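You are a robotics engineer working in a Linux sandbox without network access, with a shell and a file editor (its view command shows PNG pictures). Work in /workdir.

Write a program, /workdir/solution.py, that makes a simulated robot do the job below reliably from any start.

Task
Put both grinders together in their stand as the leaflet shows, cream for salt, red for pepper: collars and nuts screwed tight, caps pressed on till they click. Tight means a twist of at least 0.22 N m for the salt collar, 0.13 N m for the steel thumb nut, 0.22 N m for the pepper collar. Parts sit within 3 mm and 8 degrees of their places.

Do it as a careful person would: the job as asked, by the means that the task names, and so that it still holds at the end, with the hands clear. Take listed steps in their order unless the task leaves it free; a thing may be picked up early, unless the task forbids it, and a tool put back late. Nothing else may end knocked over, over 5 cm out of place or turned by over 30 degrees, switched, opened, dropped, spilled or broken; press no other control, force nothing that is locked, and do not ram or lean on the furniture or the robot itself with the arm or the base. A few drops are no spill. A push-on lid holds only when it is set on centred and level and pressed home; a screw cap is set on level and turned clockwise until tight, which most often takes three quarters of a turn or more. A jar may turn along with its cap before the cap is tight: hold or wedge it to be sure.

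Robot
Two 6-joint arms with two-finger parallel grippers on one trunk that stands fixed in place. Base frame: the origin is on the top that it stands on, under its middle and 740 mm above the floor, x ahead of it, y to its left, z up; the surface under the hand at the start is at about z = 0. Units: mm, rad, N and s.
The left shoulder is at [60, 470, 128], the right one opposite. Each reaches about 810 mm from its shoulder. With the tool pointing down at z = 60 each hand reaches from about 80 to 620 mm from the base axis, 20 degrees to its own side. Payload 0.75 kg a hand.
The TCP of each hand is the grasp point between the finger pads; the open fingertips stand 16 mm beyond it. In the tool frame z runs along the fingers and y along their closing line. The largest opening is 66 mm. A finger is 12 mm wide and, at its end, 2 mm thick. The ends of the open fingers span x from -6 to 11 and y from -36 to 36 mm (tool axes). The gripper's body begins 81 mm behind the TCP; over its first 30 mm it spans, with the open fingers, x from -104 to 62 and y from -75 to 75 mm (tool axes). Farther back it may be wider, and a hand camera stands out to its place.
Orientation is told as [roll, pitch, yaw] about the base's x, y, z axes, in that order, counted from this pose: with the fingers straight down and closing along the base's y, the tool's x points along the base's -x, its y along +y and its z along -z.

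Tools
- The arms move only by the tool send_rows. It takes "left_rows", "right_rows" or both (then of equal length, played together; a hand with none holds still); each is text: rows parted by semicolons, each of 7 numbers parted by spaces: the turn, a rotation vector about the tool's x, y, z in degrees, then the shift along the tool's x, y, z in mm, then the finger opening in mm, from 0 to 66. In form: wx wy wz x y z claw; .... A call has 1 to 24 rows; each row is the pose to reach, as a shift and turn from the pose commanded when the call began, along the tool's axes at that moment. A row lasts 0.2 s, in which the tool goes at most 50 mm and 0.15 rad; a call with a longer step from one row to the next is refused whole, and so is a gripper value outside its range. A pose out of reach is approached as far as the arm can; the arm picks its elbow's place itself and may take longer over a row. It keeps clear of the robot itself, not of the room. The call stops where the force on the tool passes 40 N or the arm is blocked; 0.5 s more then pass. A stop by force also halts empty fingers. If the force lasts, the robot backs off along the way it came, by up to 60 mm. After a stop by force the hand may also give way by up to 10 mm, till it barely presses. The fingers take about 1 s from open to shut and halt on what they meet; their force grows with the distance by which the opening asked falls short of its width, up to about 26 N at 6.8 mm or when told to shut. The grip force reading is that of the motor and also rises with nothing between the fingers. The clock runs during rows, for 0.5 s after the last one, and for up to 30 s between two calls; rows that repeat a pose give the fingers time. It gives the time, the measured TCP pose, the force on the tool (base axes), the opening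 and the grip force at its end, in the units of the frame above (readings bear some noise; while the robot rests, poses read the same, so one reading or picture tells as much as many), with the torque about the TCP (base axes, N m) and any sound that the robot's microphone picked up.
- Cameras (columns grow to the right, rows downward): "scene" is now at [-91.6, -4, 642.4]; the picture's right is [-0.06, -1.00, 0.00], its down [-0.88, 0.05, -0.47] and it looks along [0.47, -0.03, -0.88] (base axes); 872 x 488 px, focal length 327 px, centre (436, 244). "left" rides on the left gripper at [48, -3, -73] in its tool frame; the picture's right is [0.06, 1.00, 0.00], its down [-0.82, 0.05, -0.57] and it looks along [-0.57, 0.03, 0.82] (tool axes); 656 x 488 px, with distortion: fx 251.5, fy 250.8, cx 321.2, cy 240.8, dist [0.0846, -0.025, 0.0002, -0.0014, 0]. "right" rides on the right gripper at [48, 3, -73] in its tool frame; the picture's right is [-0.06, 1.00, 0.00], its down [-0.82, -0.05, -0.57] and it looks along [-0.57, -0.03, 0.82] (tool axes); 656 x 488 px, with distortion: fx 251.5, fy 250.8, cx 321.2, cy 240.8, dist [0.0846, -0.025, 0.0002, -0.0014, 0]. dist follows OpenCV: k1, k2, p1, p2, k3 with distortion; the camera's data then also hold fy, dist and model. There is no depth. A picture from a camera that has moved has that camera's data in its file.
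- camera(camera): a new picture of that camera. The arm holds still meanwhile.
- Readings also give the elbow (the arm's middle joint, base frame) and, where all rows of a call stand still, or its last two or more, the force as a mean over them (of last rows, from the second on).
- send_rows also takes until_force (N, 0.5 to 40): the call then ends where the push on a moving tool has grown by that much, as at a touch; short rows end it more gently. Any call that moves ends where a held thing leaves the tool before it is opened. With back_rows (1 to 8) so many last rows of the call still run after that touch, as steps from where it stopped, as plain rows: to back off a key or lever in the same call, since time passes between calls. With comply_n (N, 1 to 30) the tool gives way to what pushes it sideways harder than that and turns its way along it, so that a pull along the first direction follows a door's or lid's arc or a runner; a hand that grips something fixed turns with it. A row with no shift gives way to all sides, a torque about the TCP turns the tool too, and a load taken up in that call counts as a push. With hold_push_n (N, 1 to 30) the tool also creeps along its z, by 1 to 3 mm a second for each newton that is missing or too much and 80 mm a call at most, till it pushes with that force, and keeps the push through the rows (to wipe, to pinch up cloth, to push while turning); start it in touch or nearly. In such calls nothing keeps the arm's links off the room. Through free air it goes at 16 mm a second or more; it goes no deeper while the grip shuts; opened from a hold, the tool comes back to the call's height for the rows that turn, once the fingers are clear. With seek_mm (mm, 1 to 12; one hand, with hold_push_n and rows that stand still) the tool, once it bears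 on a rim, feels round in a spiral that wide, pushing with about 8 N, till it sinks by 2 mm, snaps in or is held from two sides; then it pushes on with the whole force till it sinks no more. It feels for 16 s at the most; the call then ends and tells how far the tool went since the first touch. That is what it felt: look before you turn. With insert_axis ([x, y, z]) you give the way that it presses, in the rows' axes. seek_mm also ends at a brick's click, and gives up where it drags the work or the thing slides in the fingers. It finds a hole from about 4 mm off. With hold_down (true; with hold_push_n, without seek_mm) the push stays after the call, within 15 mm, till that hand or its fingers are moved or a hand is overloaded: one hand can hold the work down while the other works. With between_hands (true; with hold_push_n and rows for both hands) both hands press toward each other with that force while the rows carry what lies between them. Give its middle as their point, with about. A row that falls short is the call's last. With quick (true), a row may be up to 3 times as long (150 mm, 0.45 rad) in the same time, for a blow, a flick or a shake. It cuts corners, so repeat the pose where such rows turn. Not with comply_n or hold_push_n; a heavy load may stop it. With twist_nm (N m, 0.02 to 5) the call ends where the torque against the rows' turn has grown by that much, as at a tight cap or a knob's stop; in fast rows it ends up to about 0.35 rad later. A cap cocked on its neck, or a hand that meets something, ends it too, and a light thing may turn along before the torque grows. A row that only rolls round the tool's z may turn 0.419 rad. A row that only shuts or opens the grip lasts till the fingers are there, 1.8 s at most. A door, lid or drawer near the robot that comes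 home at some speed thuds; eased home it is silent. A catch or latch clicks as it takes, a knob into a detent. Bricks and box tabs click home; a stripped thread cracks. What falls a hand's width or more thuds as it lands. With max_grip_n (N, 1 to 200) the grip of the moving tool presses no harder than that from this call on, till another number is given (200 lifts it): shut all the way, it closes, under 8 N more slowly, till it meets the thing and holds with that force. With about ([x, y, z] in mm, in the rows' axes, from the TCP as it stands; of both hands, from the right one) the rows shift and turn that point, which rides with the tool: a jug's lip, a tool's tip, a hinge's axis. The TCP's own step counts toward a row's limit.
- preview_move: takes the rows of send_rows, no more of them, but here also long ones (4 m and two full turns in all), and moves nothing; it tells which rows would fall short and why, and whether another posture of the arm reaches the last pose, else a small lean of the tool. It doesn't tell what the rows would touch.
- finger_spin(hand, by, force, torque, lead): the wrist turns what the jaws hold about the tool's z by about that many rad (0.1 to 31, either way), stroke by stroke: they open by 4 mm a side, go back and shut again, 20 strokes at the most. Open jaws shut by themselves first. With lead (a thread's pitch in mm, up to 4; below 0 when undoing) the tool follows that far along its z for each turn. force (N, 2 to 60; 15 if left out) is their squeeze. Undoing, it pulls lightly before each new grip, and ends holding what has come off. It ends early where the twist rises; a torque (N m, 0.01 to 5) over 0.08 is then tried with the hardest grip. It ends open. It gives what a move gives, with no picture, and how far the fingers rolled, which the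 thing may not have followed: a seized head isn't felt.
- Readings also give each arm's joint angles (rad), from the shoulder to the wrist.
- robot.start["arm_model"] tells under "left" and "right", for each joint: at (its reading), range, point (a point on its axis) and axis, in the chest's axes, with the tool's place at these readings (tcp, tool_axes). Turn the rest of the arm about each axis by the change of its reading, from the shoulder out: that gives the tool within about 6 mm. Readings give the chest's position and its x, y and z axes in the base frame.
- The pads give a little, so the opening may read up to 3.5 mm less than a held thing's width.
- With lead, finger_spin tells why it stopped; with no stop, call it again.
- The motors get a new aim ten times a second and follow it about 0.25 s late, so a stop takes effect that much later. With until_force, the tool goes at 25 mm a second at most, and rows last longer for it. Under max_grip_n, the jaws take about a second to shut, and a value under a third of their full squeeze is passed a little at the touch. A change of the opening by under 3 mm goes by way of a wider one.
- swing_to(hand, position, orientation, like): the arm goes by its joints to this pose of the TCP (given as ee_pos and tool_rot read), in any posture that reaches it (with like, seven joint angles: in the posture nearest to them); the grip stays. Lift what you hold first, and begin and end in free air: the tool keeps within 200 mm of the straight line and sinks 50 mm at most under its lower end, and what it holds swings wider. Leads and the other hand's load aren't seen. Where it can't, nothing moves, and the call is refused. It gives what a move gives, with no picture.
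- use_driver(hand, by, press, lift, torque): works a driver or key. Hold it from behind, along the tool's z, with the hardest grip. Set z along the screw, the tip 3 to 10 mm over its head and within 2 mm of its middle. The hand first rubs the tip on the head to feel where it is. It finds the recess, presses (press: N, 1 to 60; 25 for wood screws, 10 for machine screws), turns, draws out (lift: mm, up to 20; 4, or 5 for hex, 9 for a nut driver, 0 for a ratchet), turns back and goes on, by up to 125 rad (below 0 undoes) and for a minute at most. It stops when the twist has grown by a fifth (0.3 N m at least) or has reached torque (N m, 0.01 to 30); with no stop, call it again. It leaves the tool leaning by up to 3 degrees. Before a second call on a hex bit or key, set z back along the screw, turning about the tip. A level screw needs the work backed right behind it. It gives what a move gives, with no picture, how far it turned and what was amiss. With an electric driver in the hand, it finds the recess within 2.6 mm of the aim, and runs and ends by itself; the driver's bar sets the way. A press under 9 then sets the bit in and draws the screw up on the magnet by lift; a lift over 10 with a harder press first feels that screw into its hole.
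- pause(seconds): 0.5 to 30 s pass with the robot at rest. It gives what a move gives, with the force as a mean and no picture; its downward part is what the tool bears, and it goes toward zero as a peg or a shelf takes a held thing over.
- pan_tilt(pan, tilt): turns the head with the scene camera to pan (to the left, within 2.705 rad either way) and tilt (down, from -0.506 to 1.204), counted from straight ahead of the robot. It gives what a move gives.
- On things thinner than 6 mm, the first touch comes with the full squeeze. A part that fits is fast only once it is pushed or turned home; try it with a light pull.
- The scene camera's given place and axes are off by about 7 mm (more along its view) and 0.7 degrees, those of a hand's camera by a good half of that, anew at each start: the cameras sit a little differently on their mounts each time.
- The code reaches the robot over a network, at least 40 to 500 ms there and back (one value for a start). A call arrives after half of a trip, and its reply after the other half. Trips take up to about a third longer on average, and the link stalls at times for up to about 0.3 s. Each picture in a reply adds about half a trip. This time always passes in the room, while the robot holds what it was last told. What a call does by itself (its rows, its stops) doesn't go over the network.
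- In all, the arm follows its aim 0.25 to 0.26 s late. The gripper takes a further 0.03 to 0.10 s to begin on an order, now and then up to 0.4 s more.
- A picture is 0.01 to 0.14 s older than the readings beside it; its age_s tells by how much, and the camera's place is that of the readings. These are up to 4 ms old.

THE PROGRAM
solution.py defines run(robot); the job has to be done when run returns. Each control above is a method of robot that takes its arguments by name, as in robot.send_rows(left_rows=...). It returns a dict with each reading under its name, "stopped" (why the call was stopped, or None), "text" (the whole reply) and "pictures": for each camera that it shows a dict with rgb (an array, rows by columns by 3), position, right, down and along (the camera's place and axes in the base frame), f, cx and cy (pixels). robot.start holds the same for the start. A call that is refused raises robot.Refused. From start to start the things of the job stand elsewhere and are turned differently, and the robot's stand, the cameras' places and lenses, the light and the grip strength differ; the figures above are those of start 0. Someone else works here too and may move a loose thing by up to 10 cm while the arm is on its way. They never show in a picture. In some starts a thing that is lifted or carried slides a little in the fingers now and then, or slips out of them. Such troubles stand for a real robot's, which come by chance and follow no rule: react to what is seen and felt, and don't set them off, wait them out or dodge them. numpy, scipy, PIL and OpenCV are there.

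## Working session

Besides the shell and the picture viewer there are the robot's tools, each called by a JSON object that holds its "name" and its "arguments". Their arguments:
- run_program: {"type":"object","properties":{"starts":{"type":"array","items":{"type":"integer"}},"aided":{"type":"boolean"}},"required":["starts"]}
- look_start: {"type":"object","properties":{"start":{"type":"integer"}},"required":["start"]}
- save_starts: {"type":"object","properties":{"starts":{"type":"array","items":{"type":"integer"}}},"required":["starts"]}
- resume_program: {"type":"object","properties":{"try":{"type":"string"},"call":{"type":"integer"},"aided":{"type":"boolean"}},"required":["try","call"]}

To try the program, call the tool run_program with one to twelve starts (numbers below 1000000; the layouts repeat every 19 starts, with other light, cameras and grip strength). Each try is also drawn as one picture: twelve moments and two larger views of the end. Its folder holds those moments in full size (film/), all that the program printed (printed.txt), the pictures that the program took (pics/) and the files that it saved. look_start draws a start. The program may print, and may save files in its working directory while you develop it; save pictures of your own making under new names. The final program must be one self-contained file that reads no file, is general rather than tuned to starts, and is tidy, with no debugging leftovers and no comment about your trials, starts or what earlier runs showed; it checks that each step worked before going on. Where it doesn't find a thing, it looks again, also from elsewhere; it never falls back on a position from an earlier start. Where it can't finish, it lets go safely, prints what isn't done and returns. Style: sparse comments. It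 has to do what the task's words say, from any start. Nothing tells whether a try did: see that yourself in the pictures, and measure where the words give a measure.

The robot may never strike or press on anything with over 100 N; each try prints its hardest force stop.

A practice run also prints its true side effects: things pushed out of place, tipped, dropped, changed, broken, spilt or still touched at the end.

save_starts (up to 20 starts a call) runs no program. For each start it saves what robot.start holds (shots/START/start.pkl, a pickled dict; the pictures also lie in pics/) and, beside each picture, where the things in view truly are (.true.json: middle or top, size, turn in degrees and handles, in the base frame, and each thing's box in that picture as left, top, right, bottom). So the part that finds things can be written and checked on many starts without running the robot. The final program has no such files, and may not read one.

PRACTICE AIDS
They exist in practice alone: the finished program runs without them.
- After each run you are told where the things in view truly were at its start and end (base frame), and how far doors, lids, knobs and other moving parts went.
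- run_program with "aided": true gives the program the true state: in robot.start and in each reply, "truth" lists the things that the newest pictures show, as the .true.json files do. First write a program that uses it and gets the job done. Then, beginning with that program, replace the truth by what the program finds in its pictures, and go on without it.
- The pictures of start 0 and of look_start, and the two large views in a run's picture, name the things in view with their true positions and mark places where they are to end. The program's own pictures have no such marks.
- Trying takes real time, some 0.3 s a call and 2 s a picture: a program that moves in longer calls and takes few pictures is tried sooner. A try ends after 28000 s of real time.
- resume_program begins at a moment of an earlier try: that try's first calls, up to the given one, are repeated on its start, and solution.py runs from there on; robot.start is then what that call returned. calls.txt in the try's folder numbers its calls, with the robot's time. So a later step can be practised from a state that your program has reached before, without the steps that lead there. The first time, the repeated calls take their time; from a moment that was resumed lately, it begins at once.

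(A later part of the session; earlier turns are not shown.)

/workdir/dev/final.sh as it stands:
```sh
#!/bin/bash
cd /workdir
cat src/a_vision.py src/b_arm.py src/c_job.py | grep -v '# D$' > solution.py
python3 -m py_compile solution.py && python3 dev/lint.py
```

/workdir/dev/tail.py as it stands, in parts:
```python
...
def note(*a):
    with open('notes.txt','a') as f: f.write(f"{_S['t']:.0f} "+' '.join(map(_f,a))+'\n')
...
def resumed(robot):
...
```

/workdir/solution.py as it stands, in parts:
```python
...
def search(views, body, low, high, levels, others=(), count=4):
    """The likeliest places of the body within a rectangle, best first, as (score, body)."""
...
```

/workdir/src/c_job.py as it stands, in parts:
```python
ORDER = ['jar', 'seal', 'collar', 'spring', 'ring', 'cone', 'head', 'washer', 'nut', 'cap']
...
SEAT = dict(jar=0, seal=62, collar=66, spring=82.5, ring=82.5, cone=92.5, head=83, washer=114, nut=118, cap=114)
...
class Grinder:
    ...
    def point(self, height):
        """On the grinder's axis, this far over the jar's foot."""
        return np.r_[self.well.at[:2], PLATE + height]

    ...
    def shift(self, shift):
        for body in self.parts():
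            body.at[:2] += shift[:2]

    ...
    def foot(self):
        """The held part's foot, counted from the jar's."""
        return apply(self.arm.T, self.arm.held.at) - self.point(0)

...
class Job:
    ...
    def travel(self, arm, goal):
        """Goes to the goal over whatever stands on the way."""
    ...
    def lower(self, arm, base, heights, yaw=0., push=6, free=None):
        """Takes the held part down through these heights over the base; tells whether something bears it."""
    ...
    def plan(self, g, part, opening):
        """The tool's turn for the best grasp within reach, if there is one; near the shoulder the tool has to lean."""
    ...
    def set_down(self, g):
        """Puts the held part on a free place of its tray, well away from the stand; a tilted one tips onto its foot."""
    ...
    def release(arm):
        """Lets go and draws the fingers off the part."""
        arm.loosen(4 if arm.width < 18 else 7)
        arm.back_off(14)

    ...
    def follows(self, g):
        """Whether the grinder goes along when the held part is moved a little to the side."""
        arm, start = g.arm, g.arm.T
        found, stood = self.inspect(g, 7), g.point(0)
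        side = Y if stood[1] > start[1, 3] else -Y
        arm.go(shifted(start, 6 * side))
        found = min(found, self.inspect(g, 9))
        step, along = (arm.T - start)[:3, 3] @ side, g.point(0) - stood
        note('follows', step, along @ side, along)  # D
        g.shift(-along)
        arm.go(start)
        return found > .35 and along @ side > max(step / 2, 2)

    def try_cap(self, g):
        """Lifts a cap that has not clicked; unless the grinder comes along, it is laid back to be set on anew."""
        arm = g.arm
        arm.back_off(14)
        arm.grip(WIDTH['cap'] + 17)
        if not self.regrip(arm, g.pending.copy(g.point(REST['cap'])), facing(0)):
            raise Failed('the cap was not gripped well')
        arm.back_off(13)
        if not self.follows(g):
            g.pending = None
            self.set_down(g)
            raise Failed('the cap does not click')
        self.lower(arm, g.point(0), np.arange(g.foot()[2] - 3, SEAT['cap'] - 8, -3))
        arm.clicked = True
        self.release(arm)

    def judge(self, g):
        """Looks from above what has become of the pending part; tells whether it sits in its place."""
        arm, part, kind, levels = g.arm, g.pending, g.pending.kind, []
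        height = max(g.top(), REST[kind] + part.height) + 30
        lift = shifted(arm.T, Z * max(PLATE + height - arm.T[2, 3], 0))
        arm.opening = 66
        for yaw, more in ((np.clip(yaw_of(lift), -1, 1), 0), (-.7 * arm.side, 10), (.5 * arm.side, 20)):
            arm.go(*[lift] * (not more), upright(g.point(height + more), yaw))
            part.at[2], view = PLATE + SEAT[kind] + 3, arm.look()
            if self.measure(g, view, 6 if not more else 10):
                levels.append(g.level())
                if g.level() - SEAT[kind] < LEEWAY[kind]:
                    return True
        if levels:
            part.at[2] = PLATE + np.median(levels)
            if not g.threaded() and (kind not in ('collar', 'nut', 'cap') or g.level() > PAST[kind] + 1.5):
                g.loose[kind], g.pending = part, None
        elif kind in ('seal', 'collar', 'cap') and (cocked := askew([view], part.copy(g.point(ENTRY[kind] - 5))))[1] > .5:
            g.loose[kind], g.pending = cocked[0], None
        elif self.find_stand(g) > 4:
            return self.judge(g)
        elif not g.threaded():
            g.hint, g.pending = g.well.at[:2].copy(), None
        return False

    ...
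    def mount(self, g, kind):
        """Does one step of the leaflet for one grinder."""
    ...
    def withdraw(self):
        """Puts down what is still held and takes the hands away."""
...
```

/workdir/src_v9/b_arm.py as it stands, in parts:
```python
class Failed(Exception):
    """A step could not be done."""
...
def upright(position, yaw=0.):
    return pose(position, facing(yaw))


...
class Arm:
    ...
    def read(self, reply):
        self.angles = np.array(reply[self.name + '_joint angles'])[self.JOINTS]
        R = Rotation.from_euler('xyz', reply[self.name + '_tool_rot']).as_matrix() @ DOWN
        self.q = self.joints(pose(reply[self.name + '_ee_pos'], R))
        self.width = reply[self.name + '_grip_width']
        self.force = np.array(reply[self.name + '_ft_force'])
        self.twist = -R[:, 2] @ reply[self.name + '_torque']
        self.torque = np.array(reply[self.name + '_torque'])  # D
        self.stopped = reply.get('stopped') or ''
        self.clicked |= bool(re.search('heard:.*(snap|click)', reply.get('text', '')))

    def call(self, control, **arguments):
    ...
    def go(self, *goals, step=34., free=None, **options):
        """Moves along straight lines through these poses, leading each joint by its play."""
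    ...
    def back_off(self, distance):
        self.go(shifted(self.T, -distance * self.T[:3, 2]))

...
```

```bash
cd /workdir; dev/final.sh; grep -v -E "preview|  go|  bear|   off|   foot" runs/035_start218/notes.txt | cut -c1-170 | head -120
```

```text
1630 lines; longest 144
undefined self top
attrs never read set()
[]
1070 pick salt cap [168.6 240.8   4.0] [ 0.3 -0.2  0.5] 0.85 yaw -0.00 lean 0.00
1074 gripped 38.60 miss [-0.4  0.7  0.4] seen [-0.1  0.9  0.4] in hand [ 1.1 -0.0 22.7] 0.81
1077 inspect far 38.60 in hand [ 1.2 -0.0 22.4] ax[-0.3  0.1] 0 target [ 0.1 -0.8  0.2] 0.64
1079 inspect near 38.60 in hand [ 1.1  0.0 22.5] ax[-0.1 -0.0] 0 target [-0.4 -0.2  0.0] 0.44
1079 LAB offset 4
1082 peck cap [  0.3   1.6 118.3] rest 117
1083 CK saltcapdown
1087 measure salt cap [ -2.5  -2.7 123.8] ax[-1.6 -0.8] 0.14 group 0.32 [-3.2 -2.4  6.4] seat 114
1092 press 12 [  3.3  -0.3 138.0] [-0.1  1.7 10.4] False
1094 press 20 [  2.9   0.2 137.6] [ 0.3 -2.1 21.1] False
1096 press 26 [  2.8   0.3 137.5] [-0.3  0.0 25.1] False
1097 press 31 [  2.7   0.4 137.4] [ 0.8 -0.8 29.2] False
1105 regrip 40.00 [ 1.2  0.3 25.7]
1106 inspect far 40.00 in hand [ 1.9 -0.7 23.8] ax[0.1 0.2] 0 target [-3.0 -2.8  0.1] 0.46
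1107 inspect far 40.00 in hand [ 1.0 -1.1 24.7] ax[-1.1  0.3] 0 target [ 0.5 -0.1  0.2] 0.50
1107 follows 4.09 0.15 [ 0.5 -0.1  0.0]
1118 set down [253.7 319.1   3.8] [253.3 319.3   4.0] yaw 0.00 0 tilt 0.00
1122 MISHAP the cap does not click
1123 pick salt cap [253.7 319.1   4.0] [0.2 0.8 0.3] 0.84 yaw -0.00 lean 0.00
1128 gripped 38.60 miss [-0.2  0.6 -1.4] seen [0.2 0.0 0.2] in hand [ 0.3  0.0 21.1] 0.81
1132 inspect far 38.60 in hand [ 0.4  0.0 20.7] ax[ 0.2 -0.4] 0 target [0.5 0.1 0.2] 0.65
1135 inspect near 38.60 in hand [ 0.2  0.0 20.9] ax[ 0.5 -0.4] 0 target [-0.3 -0.1  0.1] 0.49
1140 peck cap [ -0.1  -0.8 114.9] rest 117
1141 SOUND ['heard: snap']
1141 CK saltcapdown
1145 measure salt cap [  0.3   0.1 114.3] ax[0.3 0.2] 0.57 group 0.45 [-0.8  0.0 -0.8] seat 114
1148 LAB mounted salt
1148 LAB deaf
1151 measure salt cap [  0.1  -0.0 114.4] ax[0.1 0.5] 0.61 group 0.55 [0.0 0.0 0.8] seat 114
1156 press 12 [  3.3   0.4 135.4] [-0.6 -0.1 10.7] False
1158 press 20 [  3.0   1.0 135.2] [ 1.0 -1.2 19.4] False
1160 press 26 [  3.0   0.9 135.1] [ 1.3  0.4 25.4] False
1161 press 31 [  3.2   0.8 135.0] [-0.7  1.8 29.7] False
1168 regrip 39.60 [ 1.2 -0.6 24.4]
1169 inspect far 39.60 in hand [ 2.4 -0.7 24.4] ax[-1.7  0.1] 0 target [-0.9  0.0 -0.1] 0.50
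1170 inspect far 39.60 in hand [ 2.7 -0.9 24.3] ax[-2.5  0.7] 0 target [ 0.8 -3.0 -0.1] 0.47
1170 follows 3.82 3.04 [ 0.8 -3.0  0.0]
1171 SOUND ['heard: pop']
1175 SOUND ['heard: snap']
1178 measure salt cap [  0.2  -0.1 114.5] ax[0.1 0.7] 0.59 group 0.53 [ 0.8 -0.8 -1.6] seat 114
1181 LAB mounted again
1183 pick pepper cap [ 167.9 -278.5    4.0] [-0.1 -2.0  0.2] 0.85 yaw -0.00 lean 0.00
1187 gripped 38.60 miss [-0.5  0.3 -0.4] seen [ 0.0 -0.1 -0.0] in hand [ 0.4 -0.0 21.7] 0.83
1190 inspect far 38.60 in hand [ 0.3 -0.1 21.7] ax[ 0.5 -0.2] 0 target [ 0.1 -1.6 -0.1] 0.54
1193 inspect near 38.60 in hand [ 0.5 -0.1 21.7] ax[-0.1 -0.0] 0 target [-0.3 -0.1  0.0] 0.44
1193 LAB offset 4
1199 peck cap [  0.1   1.1 117.2] rest 117
1201 CK peppercapdown
1205 measure pepper cap [ -2.8   0.7 120.7] ax[-0.4  3.2] 0.41 group 0.32 [-3.2  1.6  4.0] seat 114
1211 press 12 [  2.7   1.3 136.6] [-0.2 -0.3  7.4] False
1212 SOUND ['heard: snap']
1213 press 20 [  2.5   0.8 135.5] [ 0.3  0.4 20.4] True
1214 measure pepper cap [  0.3   0.1 114.0] ax[-0.1  0.3] 0.61 group 0.48 [-1.6  4.0 -1.6] seat 114
1217 LAB mounted pepper
1217 LAB deaf
1221 measure pepper cap [  0.5   0.1 114.1] ax[0.1 0.6] 0.59 group 0.40 [-0.8  0.0  2.4] seat 114
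1226 press 12 [  2.7  -0.3 135.6] [ 0.3  1.4 13.1] False
1228 press 20 [  2.7  -0.8 135.5] [-0.1 -1.1 15.6] False
1229 press 26 [  2.9  -0.4 135.5] [-0.1  0.2 26.2] False
1230 press 31 [  2.8  -0.5 135.4] [ 0.0  0.7 29.2] False
1237 regrip 39.80 [ 1.8 -0.4 23.3]
1238 inspect far 39.80 in hand [ 0.9 -0.2 26.5] ax[-0.2  0.2] 0 target [-0.4  0.0 -0.1] 0.37
1239 SOUND ['heard: pop']
1239 inspect far 39.80 in hand [ 0.9 -0.1 26.5] ax[-0.3  0.0] 0 target [-0.8  0.1 -0.0] 0.35
1239 follows 4.69 -0.14 [-0.8  0.1  0.0]
```

```bash
cd /workdir; grep -h SOUND runs/0[2-3]*/notes.txt | sed 's/^[0-9]* //' | sort | uniq -c | sort -rn | head -20; grep -l "pop" runs/*/notes.txt; python3 - <<'E'
p='src/c_job.py'; s=open(p).read()
s=s.replace("""        g.shift(-along)
        arm.go(start)
""","""        g.shift(-along)
""")
a=s.index("        arm.back_off(13)\n        if not self.follows(g):"); b=s.index("    def judge(self, g):")
s=s[:a]+'''        arm.back_off(13)
        lifted = arm.T
        fast = arm.clicked = self.follows(g)
        arm.go(lifted)
        if fast:
            self.lower(arm, g.point(0), np.arange(g.foot()[2] - 3, SEAT['cap'] - 8, -3))
            self.release(arm)
        else:
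            g.pending = None
            self.set_down(g)
        if not (fast and arm.clicked):
            raise Failed('the cap does not click')

'''+s[b:]
open(p,'w').write(s)
p='src/b_arm.py'; s=open(p).read()
old="""        self.clicked |= bool(re.search('heard:.*(snap|click)', reply.get('text', '')))
"""
assert old in s
s=s.replace(old,"""        if sound := re.search('heard:.*(snap|click|pop)', reply.get('text', '')):
            self.clicked = sound[1] != 'pop'
""")
open(p,'w').write(s)
E
dev/final.sh; cp solution.py dev/final_v11.py; diff dev/final_v9.py dev/final_v11.py
cat > dev/x15.py <<'E'
def run(robot):
    robot,job=resumed(robot)
    real=Job.inspect; plan={}
    def inspect(self,g,reach):
        f=real(self,g,reach)
        if reach<5 and plan.get('on'):
            d=plan['offs'].pop(0) if plan['offs'] else 0; g.shift(plan['dir']*d); note('LAB offset',d)
        return f
    Job.inspect=inspect
    rp=Job.press
    def press(self,g): plan['on']=False; rp(self,g); note('pressed',g.arm.clicked)
    Job.press=press
    fo=Job.follows
    def follows(self,g): r=fo(self,g); note('follows',r); return r
    Job.follows=follows
    try:
        for g,d in zip(job.grinders,([0,-1,0],[-.6,.8,0])):
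            plan.update(on=True,offs=[4.5,4,3.5,3,2.5,2],dir=np.array(d))
            job.mount(g,'cap'); note('LAB mounted',g.name); plan.update(on=False)
        g.pending=g.stack.pop(); g.arm.clicked=False; g.levels=[]; note('LAB deaf')
        job.travel(g.arm,upright(g.point(175))); job.mount(g,'cap'); note('LAB mounted again')
    except Failed as e: print('Stopped:',e); job.withdraw()
    for g in job.grinders: print(g.name,ORDER[len(g.stack):])
E
(echo "import os; os.environ['OPENBLAS_NUM_THREADS']='1'"; cat dev/final_v11.py dev/tail.py dev/x15.py) > solution.py; python3 -m py_compile solution.py
```

```text
     67 SOUND ['heard: snap']
     14 SOUND ['heard: thud']
      2 SOUND ['heard: pop']
runs/035_start218/notes.txt
1634 lines; longest 144
undefined self top
attrs never read set()
[]
565c565,566
<         self.clicked |= bool(re.search('heard:.*(snap|click)', reply.get('text', '')))
---
>         if sound := re.search('heard:.*(snap|click|pop)', reply.get('text', '')):
>             self.clicked = sound[1] != 'pop'
795c796
< LEEWAY = dict(dict.fromkeys(ORDER, 2.4), spring=7, ring=3, cone=4.5, washer=3, cap=1.5)
---
> LEEWAY = dict(dict.fromkeys(ORDER, 2.4), spring=7, ring=3, cone=4.5, washer=3)
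1495a1497,1527
>     def follows(self, g):
>         """Whether the grinder goes along when the held part is moved a little to the side."""
>         arm, start = g.arm, g.arm.T
>         found, stood = self.inspect(g, 7), g.point(0)
>         side = Y if stood[1] > start[1, 3] else -Y
>         arm.go(shifted(start, 6 * side))
>         found = min(found, self.inspect(g, 9))
>         step, along = (arm.T - start)[:3, 3] @ side, g.point(0) - stood
>         g.shift(-along)
>         return found > .35 and along @ side > max(step / 2, 2)
> 
>     def try_cap(self, g):
>         """Lifts a cap that has not clicked; unless the grinder comes along, it is laid back to be set on anew."""
>         arm = g.arm
>         arm.back_off(14)
>         arm.grip(WIDTH['cap'] + 17)
>         if not self.regrip(arm, g.pending.copy(g.point(REST['cap'])), facing(0)):
>             raise Failed('the cap was not gripped well')
>         arm.back_off(13)
>         lifted = arm.T
>         fast = arm.clicked = self.follows(g)
>         arm.go(lifted)
>         if fast:
>             self.lower(arm, g.point(0), np.arange(g.foot()[2] - 3, SEAT['cap'] - 8, -3))
>             self.release(arm)
>         else:
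>             g.pending = None
>             self.set_down(g)
>         if not (fast and arm.clicked):
>             raise Failed('the cap does not click')
> 
1554a1587,1588
>                     if not g.arm.clicked:
>                         self.try_cap(g)
1556c1590
<                     tight, g.arm.clicked = kind not in TIGHTEN, False
---
>                     tight = kind not in TIGHTEN
```

{"name": "resume_program", "arguments": {"try": "029_start218", "call": 914}}

```text
start 218: the program ran to its end; ended at 1292 s after 214 calls; force stops 0; side effects: none; picture: runs/036_start218/film.png
truly, at the start (base frame, mm): grinder stand middle [200.0, -3.0, 15.0], turned -91.0 degrees; rock salt jar middle [250.0, 318.0, 43.0], turned -90.0 degrees; jar seal middle [155.0, 318.0, 13.0], turned -90.0 degrees; ring burr middle [140.0, 160.0, 11.0], turned -90.0 degrees; cone burr middle [102.0, 200.0, 11.0], turned -90.0 degrees; salt twist head middle [250.0, 162.0, 21.0], turned -90.0 degrees; nylon washer middle [65.0, 240.0, 13.0], turned -90.0 degrees; peppercorn jar middle [250.0, -358.0, 43.0], turned -90.0 degrees; jar seal middle [155.0, -358.0, 13.0], turned -90.0 degrees; ring burr middle [140.0, -200.0, 11.0], turned -90.0 degrees; cone burr middle [102.0, -240.0, 11.0], turned -90.0 degrees; pepper twist head middle [250.0, -202.0, 21.0], turned -90.0 degrees; nylon washer middle [65.0, -280.0, 13.0], turned -90.0 degrees; salt collar middle [250.0, 240.0, 34.0], turned -90.0 degrees; steel thumb nut middle [65.0, 318.0, 10.0], turned -90.0 degrees; salt dust cap middle [165.0, 240.0, 15.0], turned -90.0 degrees
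truly, at the end (base frame, mm): grinder stand middle [201.0, -3.0, 15.0], turned -92.0 degrees; rock salt jar middle [211.0, 48.0, 51.0], turned -158.0 degrees; salt twist head middle [211.0, 48.0, 112.0], turned -174.0 degrees; peppercorn jar middle [207.0, -56.0, 51.0], turned -176.0 degrees; jar seal middle [207.0, -56.0, 76.0], turned 138.0 degrees; pepper twist head middle [207.0, -56.0, 112.0], turned -26.0 degrees; nylon washer middle [207.0, -56.0, 128.0], turned -23.0 degrees; salt collar middle [211.0, 48.0, 108.0], turned 30.0 degrees; salt dust cap middle [211.0, 48.0, 137.0], turned -93.0 degrees; pepper collar middle [207.0, -56.0, 108.0], turned -10.0 degrees; steel thumb nut middle [207.0, -56.0, 135.0], turned -105.0 degrees; pepper dust cap middle [207.0, -56.0, 137.0], turned -90.0 degrees; salt parts tray middle [160.0, 240.0, 6.0], turned -90.0 degrees; pepper parts tray middle [160.0, -282.0, 6.0], turned -90.0 degrees; grinder leaflet middle [516.0, -99.0, 133.0], turned -78.0 degrees; blue napkin middle [465.0, 555.0, 22.0], its own corners [[454.0, 601.0, 1.0], [363.0, 583.0, 27.0], [410.0, 517.0, 1.0], [544.0, 565.0, 31.0]], 25% lying open
At the salt cap: the cap does not click.
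At the pepper cap: the cap does not click.
At the pepper cap: the cap does not click.
salt []
pepper []
```

```bash
cd /workdir; cp dev/final_v11.py solution.py; cat runs/036_start218/notes.txt | cut -c1-170 | head -60
```

```text
1080 LAB offset 4.50
1100 pressed False
1108 follows False
1148 SOUND ['heard: snap']
1150 pressed True
1154 LAB mounted salt
1166 LAB offset 4.50
1186 pressed False
1196 follows False
1226 SOUND ['heard: snap']
1234 LAB mounted pepper
1234 LAB deaf
1247 pressed False
1255 SOUND ['heard: pop']
1256 follows False
1285 SOUND ['heard: snap']
1292 LAB mounted again
```

View /workdir/runs/036_start218/film.png

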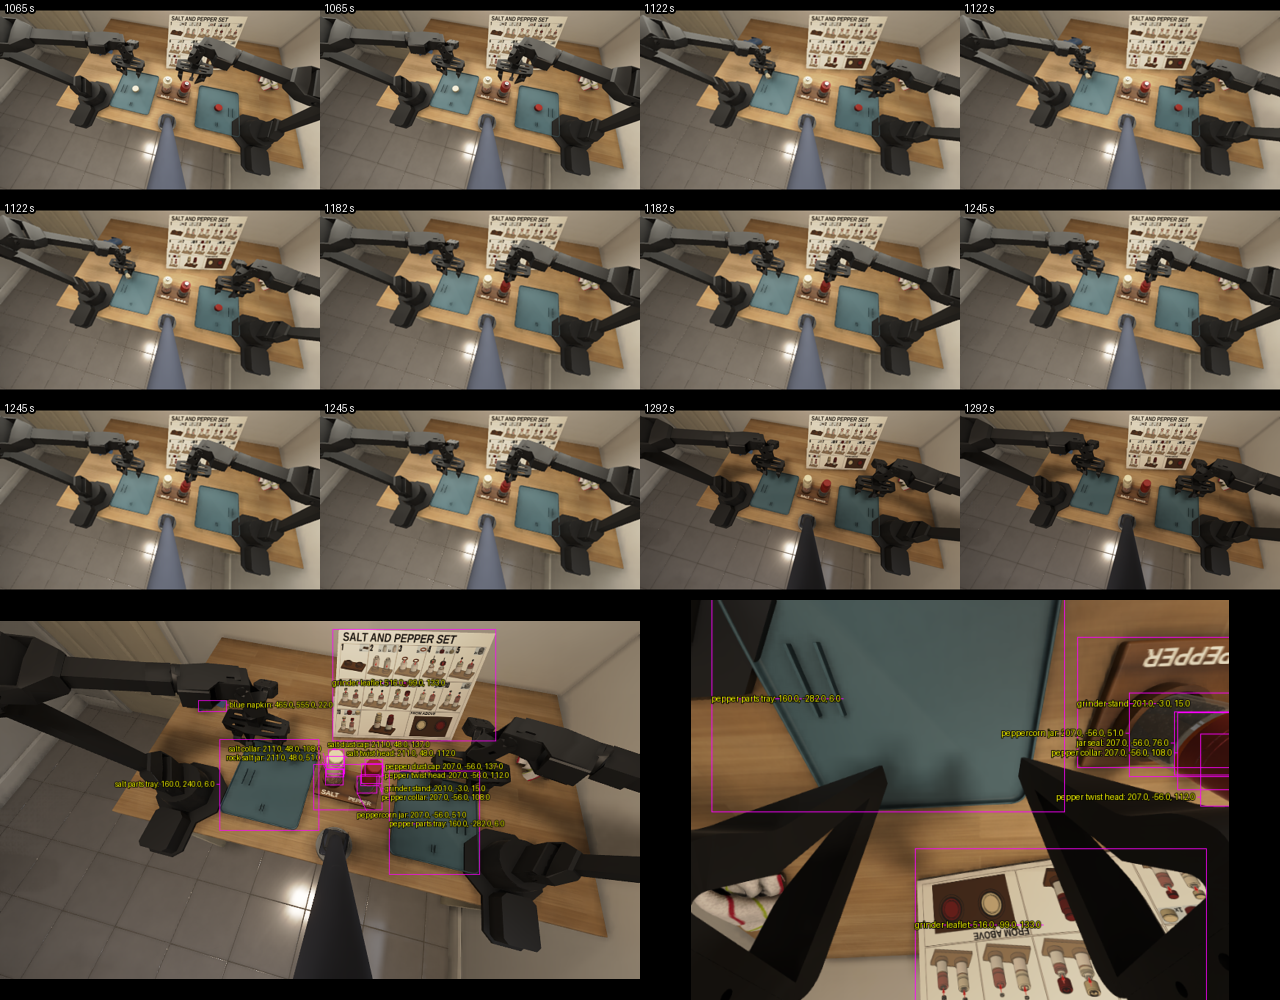

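```bash
cd /workdir; cmp solution.py dev/final_v11.py && echo same; python3 -m py_compile solution.py && python3 -c "import solution; print(callable(solution.run))"; grep -n -E "open\(|pickle|truth|note\(|snap\(|checkpoint|# D|import os|LAB" solution.py; grep -n "^import\|^from" solution.py; grep -n "#" solution.py | cut -c1-170; tail -16 solution.py
```

```text
same
True
168:        # Direction of the edges as a doubled angle, its length saturating with contrast.
7:import re
9:import cv2
10:import numpy as np
11:from scipy.optimize import linear_sum_assignment
12:from scipy.spatial.transform import Rotation
19:# Edge circles (radius, height) and solid tubes (inner radius, outer radius, bottom, top).
36:# Hues as log(red / green), log(blue / green), and how far they may stray.
40:# Corners of a finger in the tool frame, y counted from half the opening; the first two are its tip.
43:# Points on the outside of the gripper's body.
168:        # Direction of the edges as a doubled angle, its length saturating with contrast.
278:    # Overexposure washes a colour out.
487:    PLAY = np.array([2, 9, 5, 1.5, 2, 2]) * 1e-3    # a joint trails its command by this much
488:    SLACK = np.array([3, 4, 1, .7, .7, 5]) * 1e-3     # least move worth turning a joint round for
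489:    GIVE = np.array([2.5, 2.5, 2.5, 10, 10, 0]) * 1e-3   # rad per N m
490:    # Spread of the errors: joint zeros, bending, tool shift and turn, base shift.
649:            # The robot has cut a row short, so its command is no longer known.
783:# Height of the fingertips over a held part's foot, and the opening that then reads.
786:# Where a part sits between the fingers, along the tool's x; screwed ones sit on the wrist's axis.
788:# Rings that hide their guide seem this much farther along the tool's x than they are.
790:# Heights over the jar's foot at which a part's foot meets its guide, is past it, rests when set on, and belongs.
795:# How far over its seat a part may be seen to sit.
797:# Scores from which a find is trusted, where they differ from the usual one.
799:# The twist in N m at which a screwed part counts as tight.
803:# How far the tool may lean either way close over the table.
823:        self.pending = None     # the part that is set on but not yet found to sit right
824:        self.levels = []        # the pending part's heights as measured so far
825:        self.hint = None        # where a missing part was last
826:        self.visited = []       # where it has been sought already
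827:        self.posture = None     # the joint angles to return to while the hand lies level
885:    # Finding things
1034:    # Moving
1041:            # The short way round would run into the wrist's limit.
1083:    # Picking up
1107:            # A toppled part is taken across its widest ring.
1152:                # The spring's outline is true only along its axis.
1231:    # Putting together
1255:        # Through the jar's glass the well shows poorly.
1282:            # The shoulder alone lowers the part, which keeps the other joints from slipping sideways.
1288:            # A collar is only eased, since the jar may already hang on it.
1302:                # The side that caught has been tipped up.
1317:            # The nut's thread begins so little under the shaft's tip that a catch on the tip is the better gauge.
1327:            # The fingers cannot open inside the head's rim, so the washer slides down the last of the shaft.
1381:                # If the jar has turned along, a push aside wedges it in its well.
1456:            # In the middle of the pads the nut is not squeezed out when they slip.
                    print(f'While drawing back: {why}.')


def run(robot):
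    job = Job(robot)
    try:
        job.survey()
        for kind in ORDER:
            for g in job.grinders:
                job.mount(g, kind)
    except Failed as why:
        print(f'Stopped: {why}.')
        job.withdraw()
    for g in job.grinders:
        missing = ORDER[len(g.stack):]
        print(f'The {g.name} grinder ' + (f'still lacks: {", ".join(missing)}.' if missing else 'is assembled.'))
```

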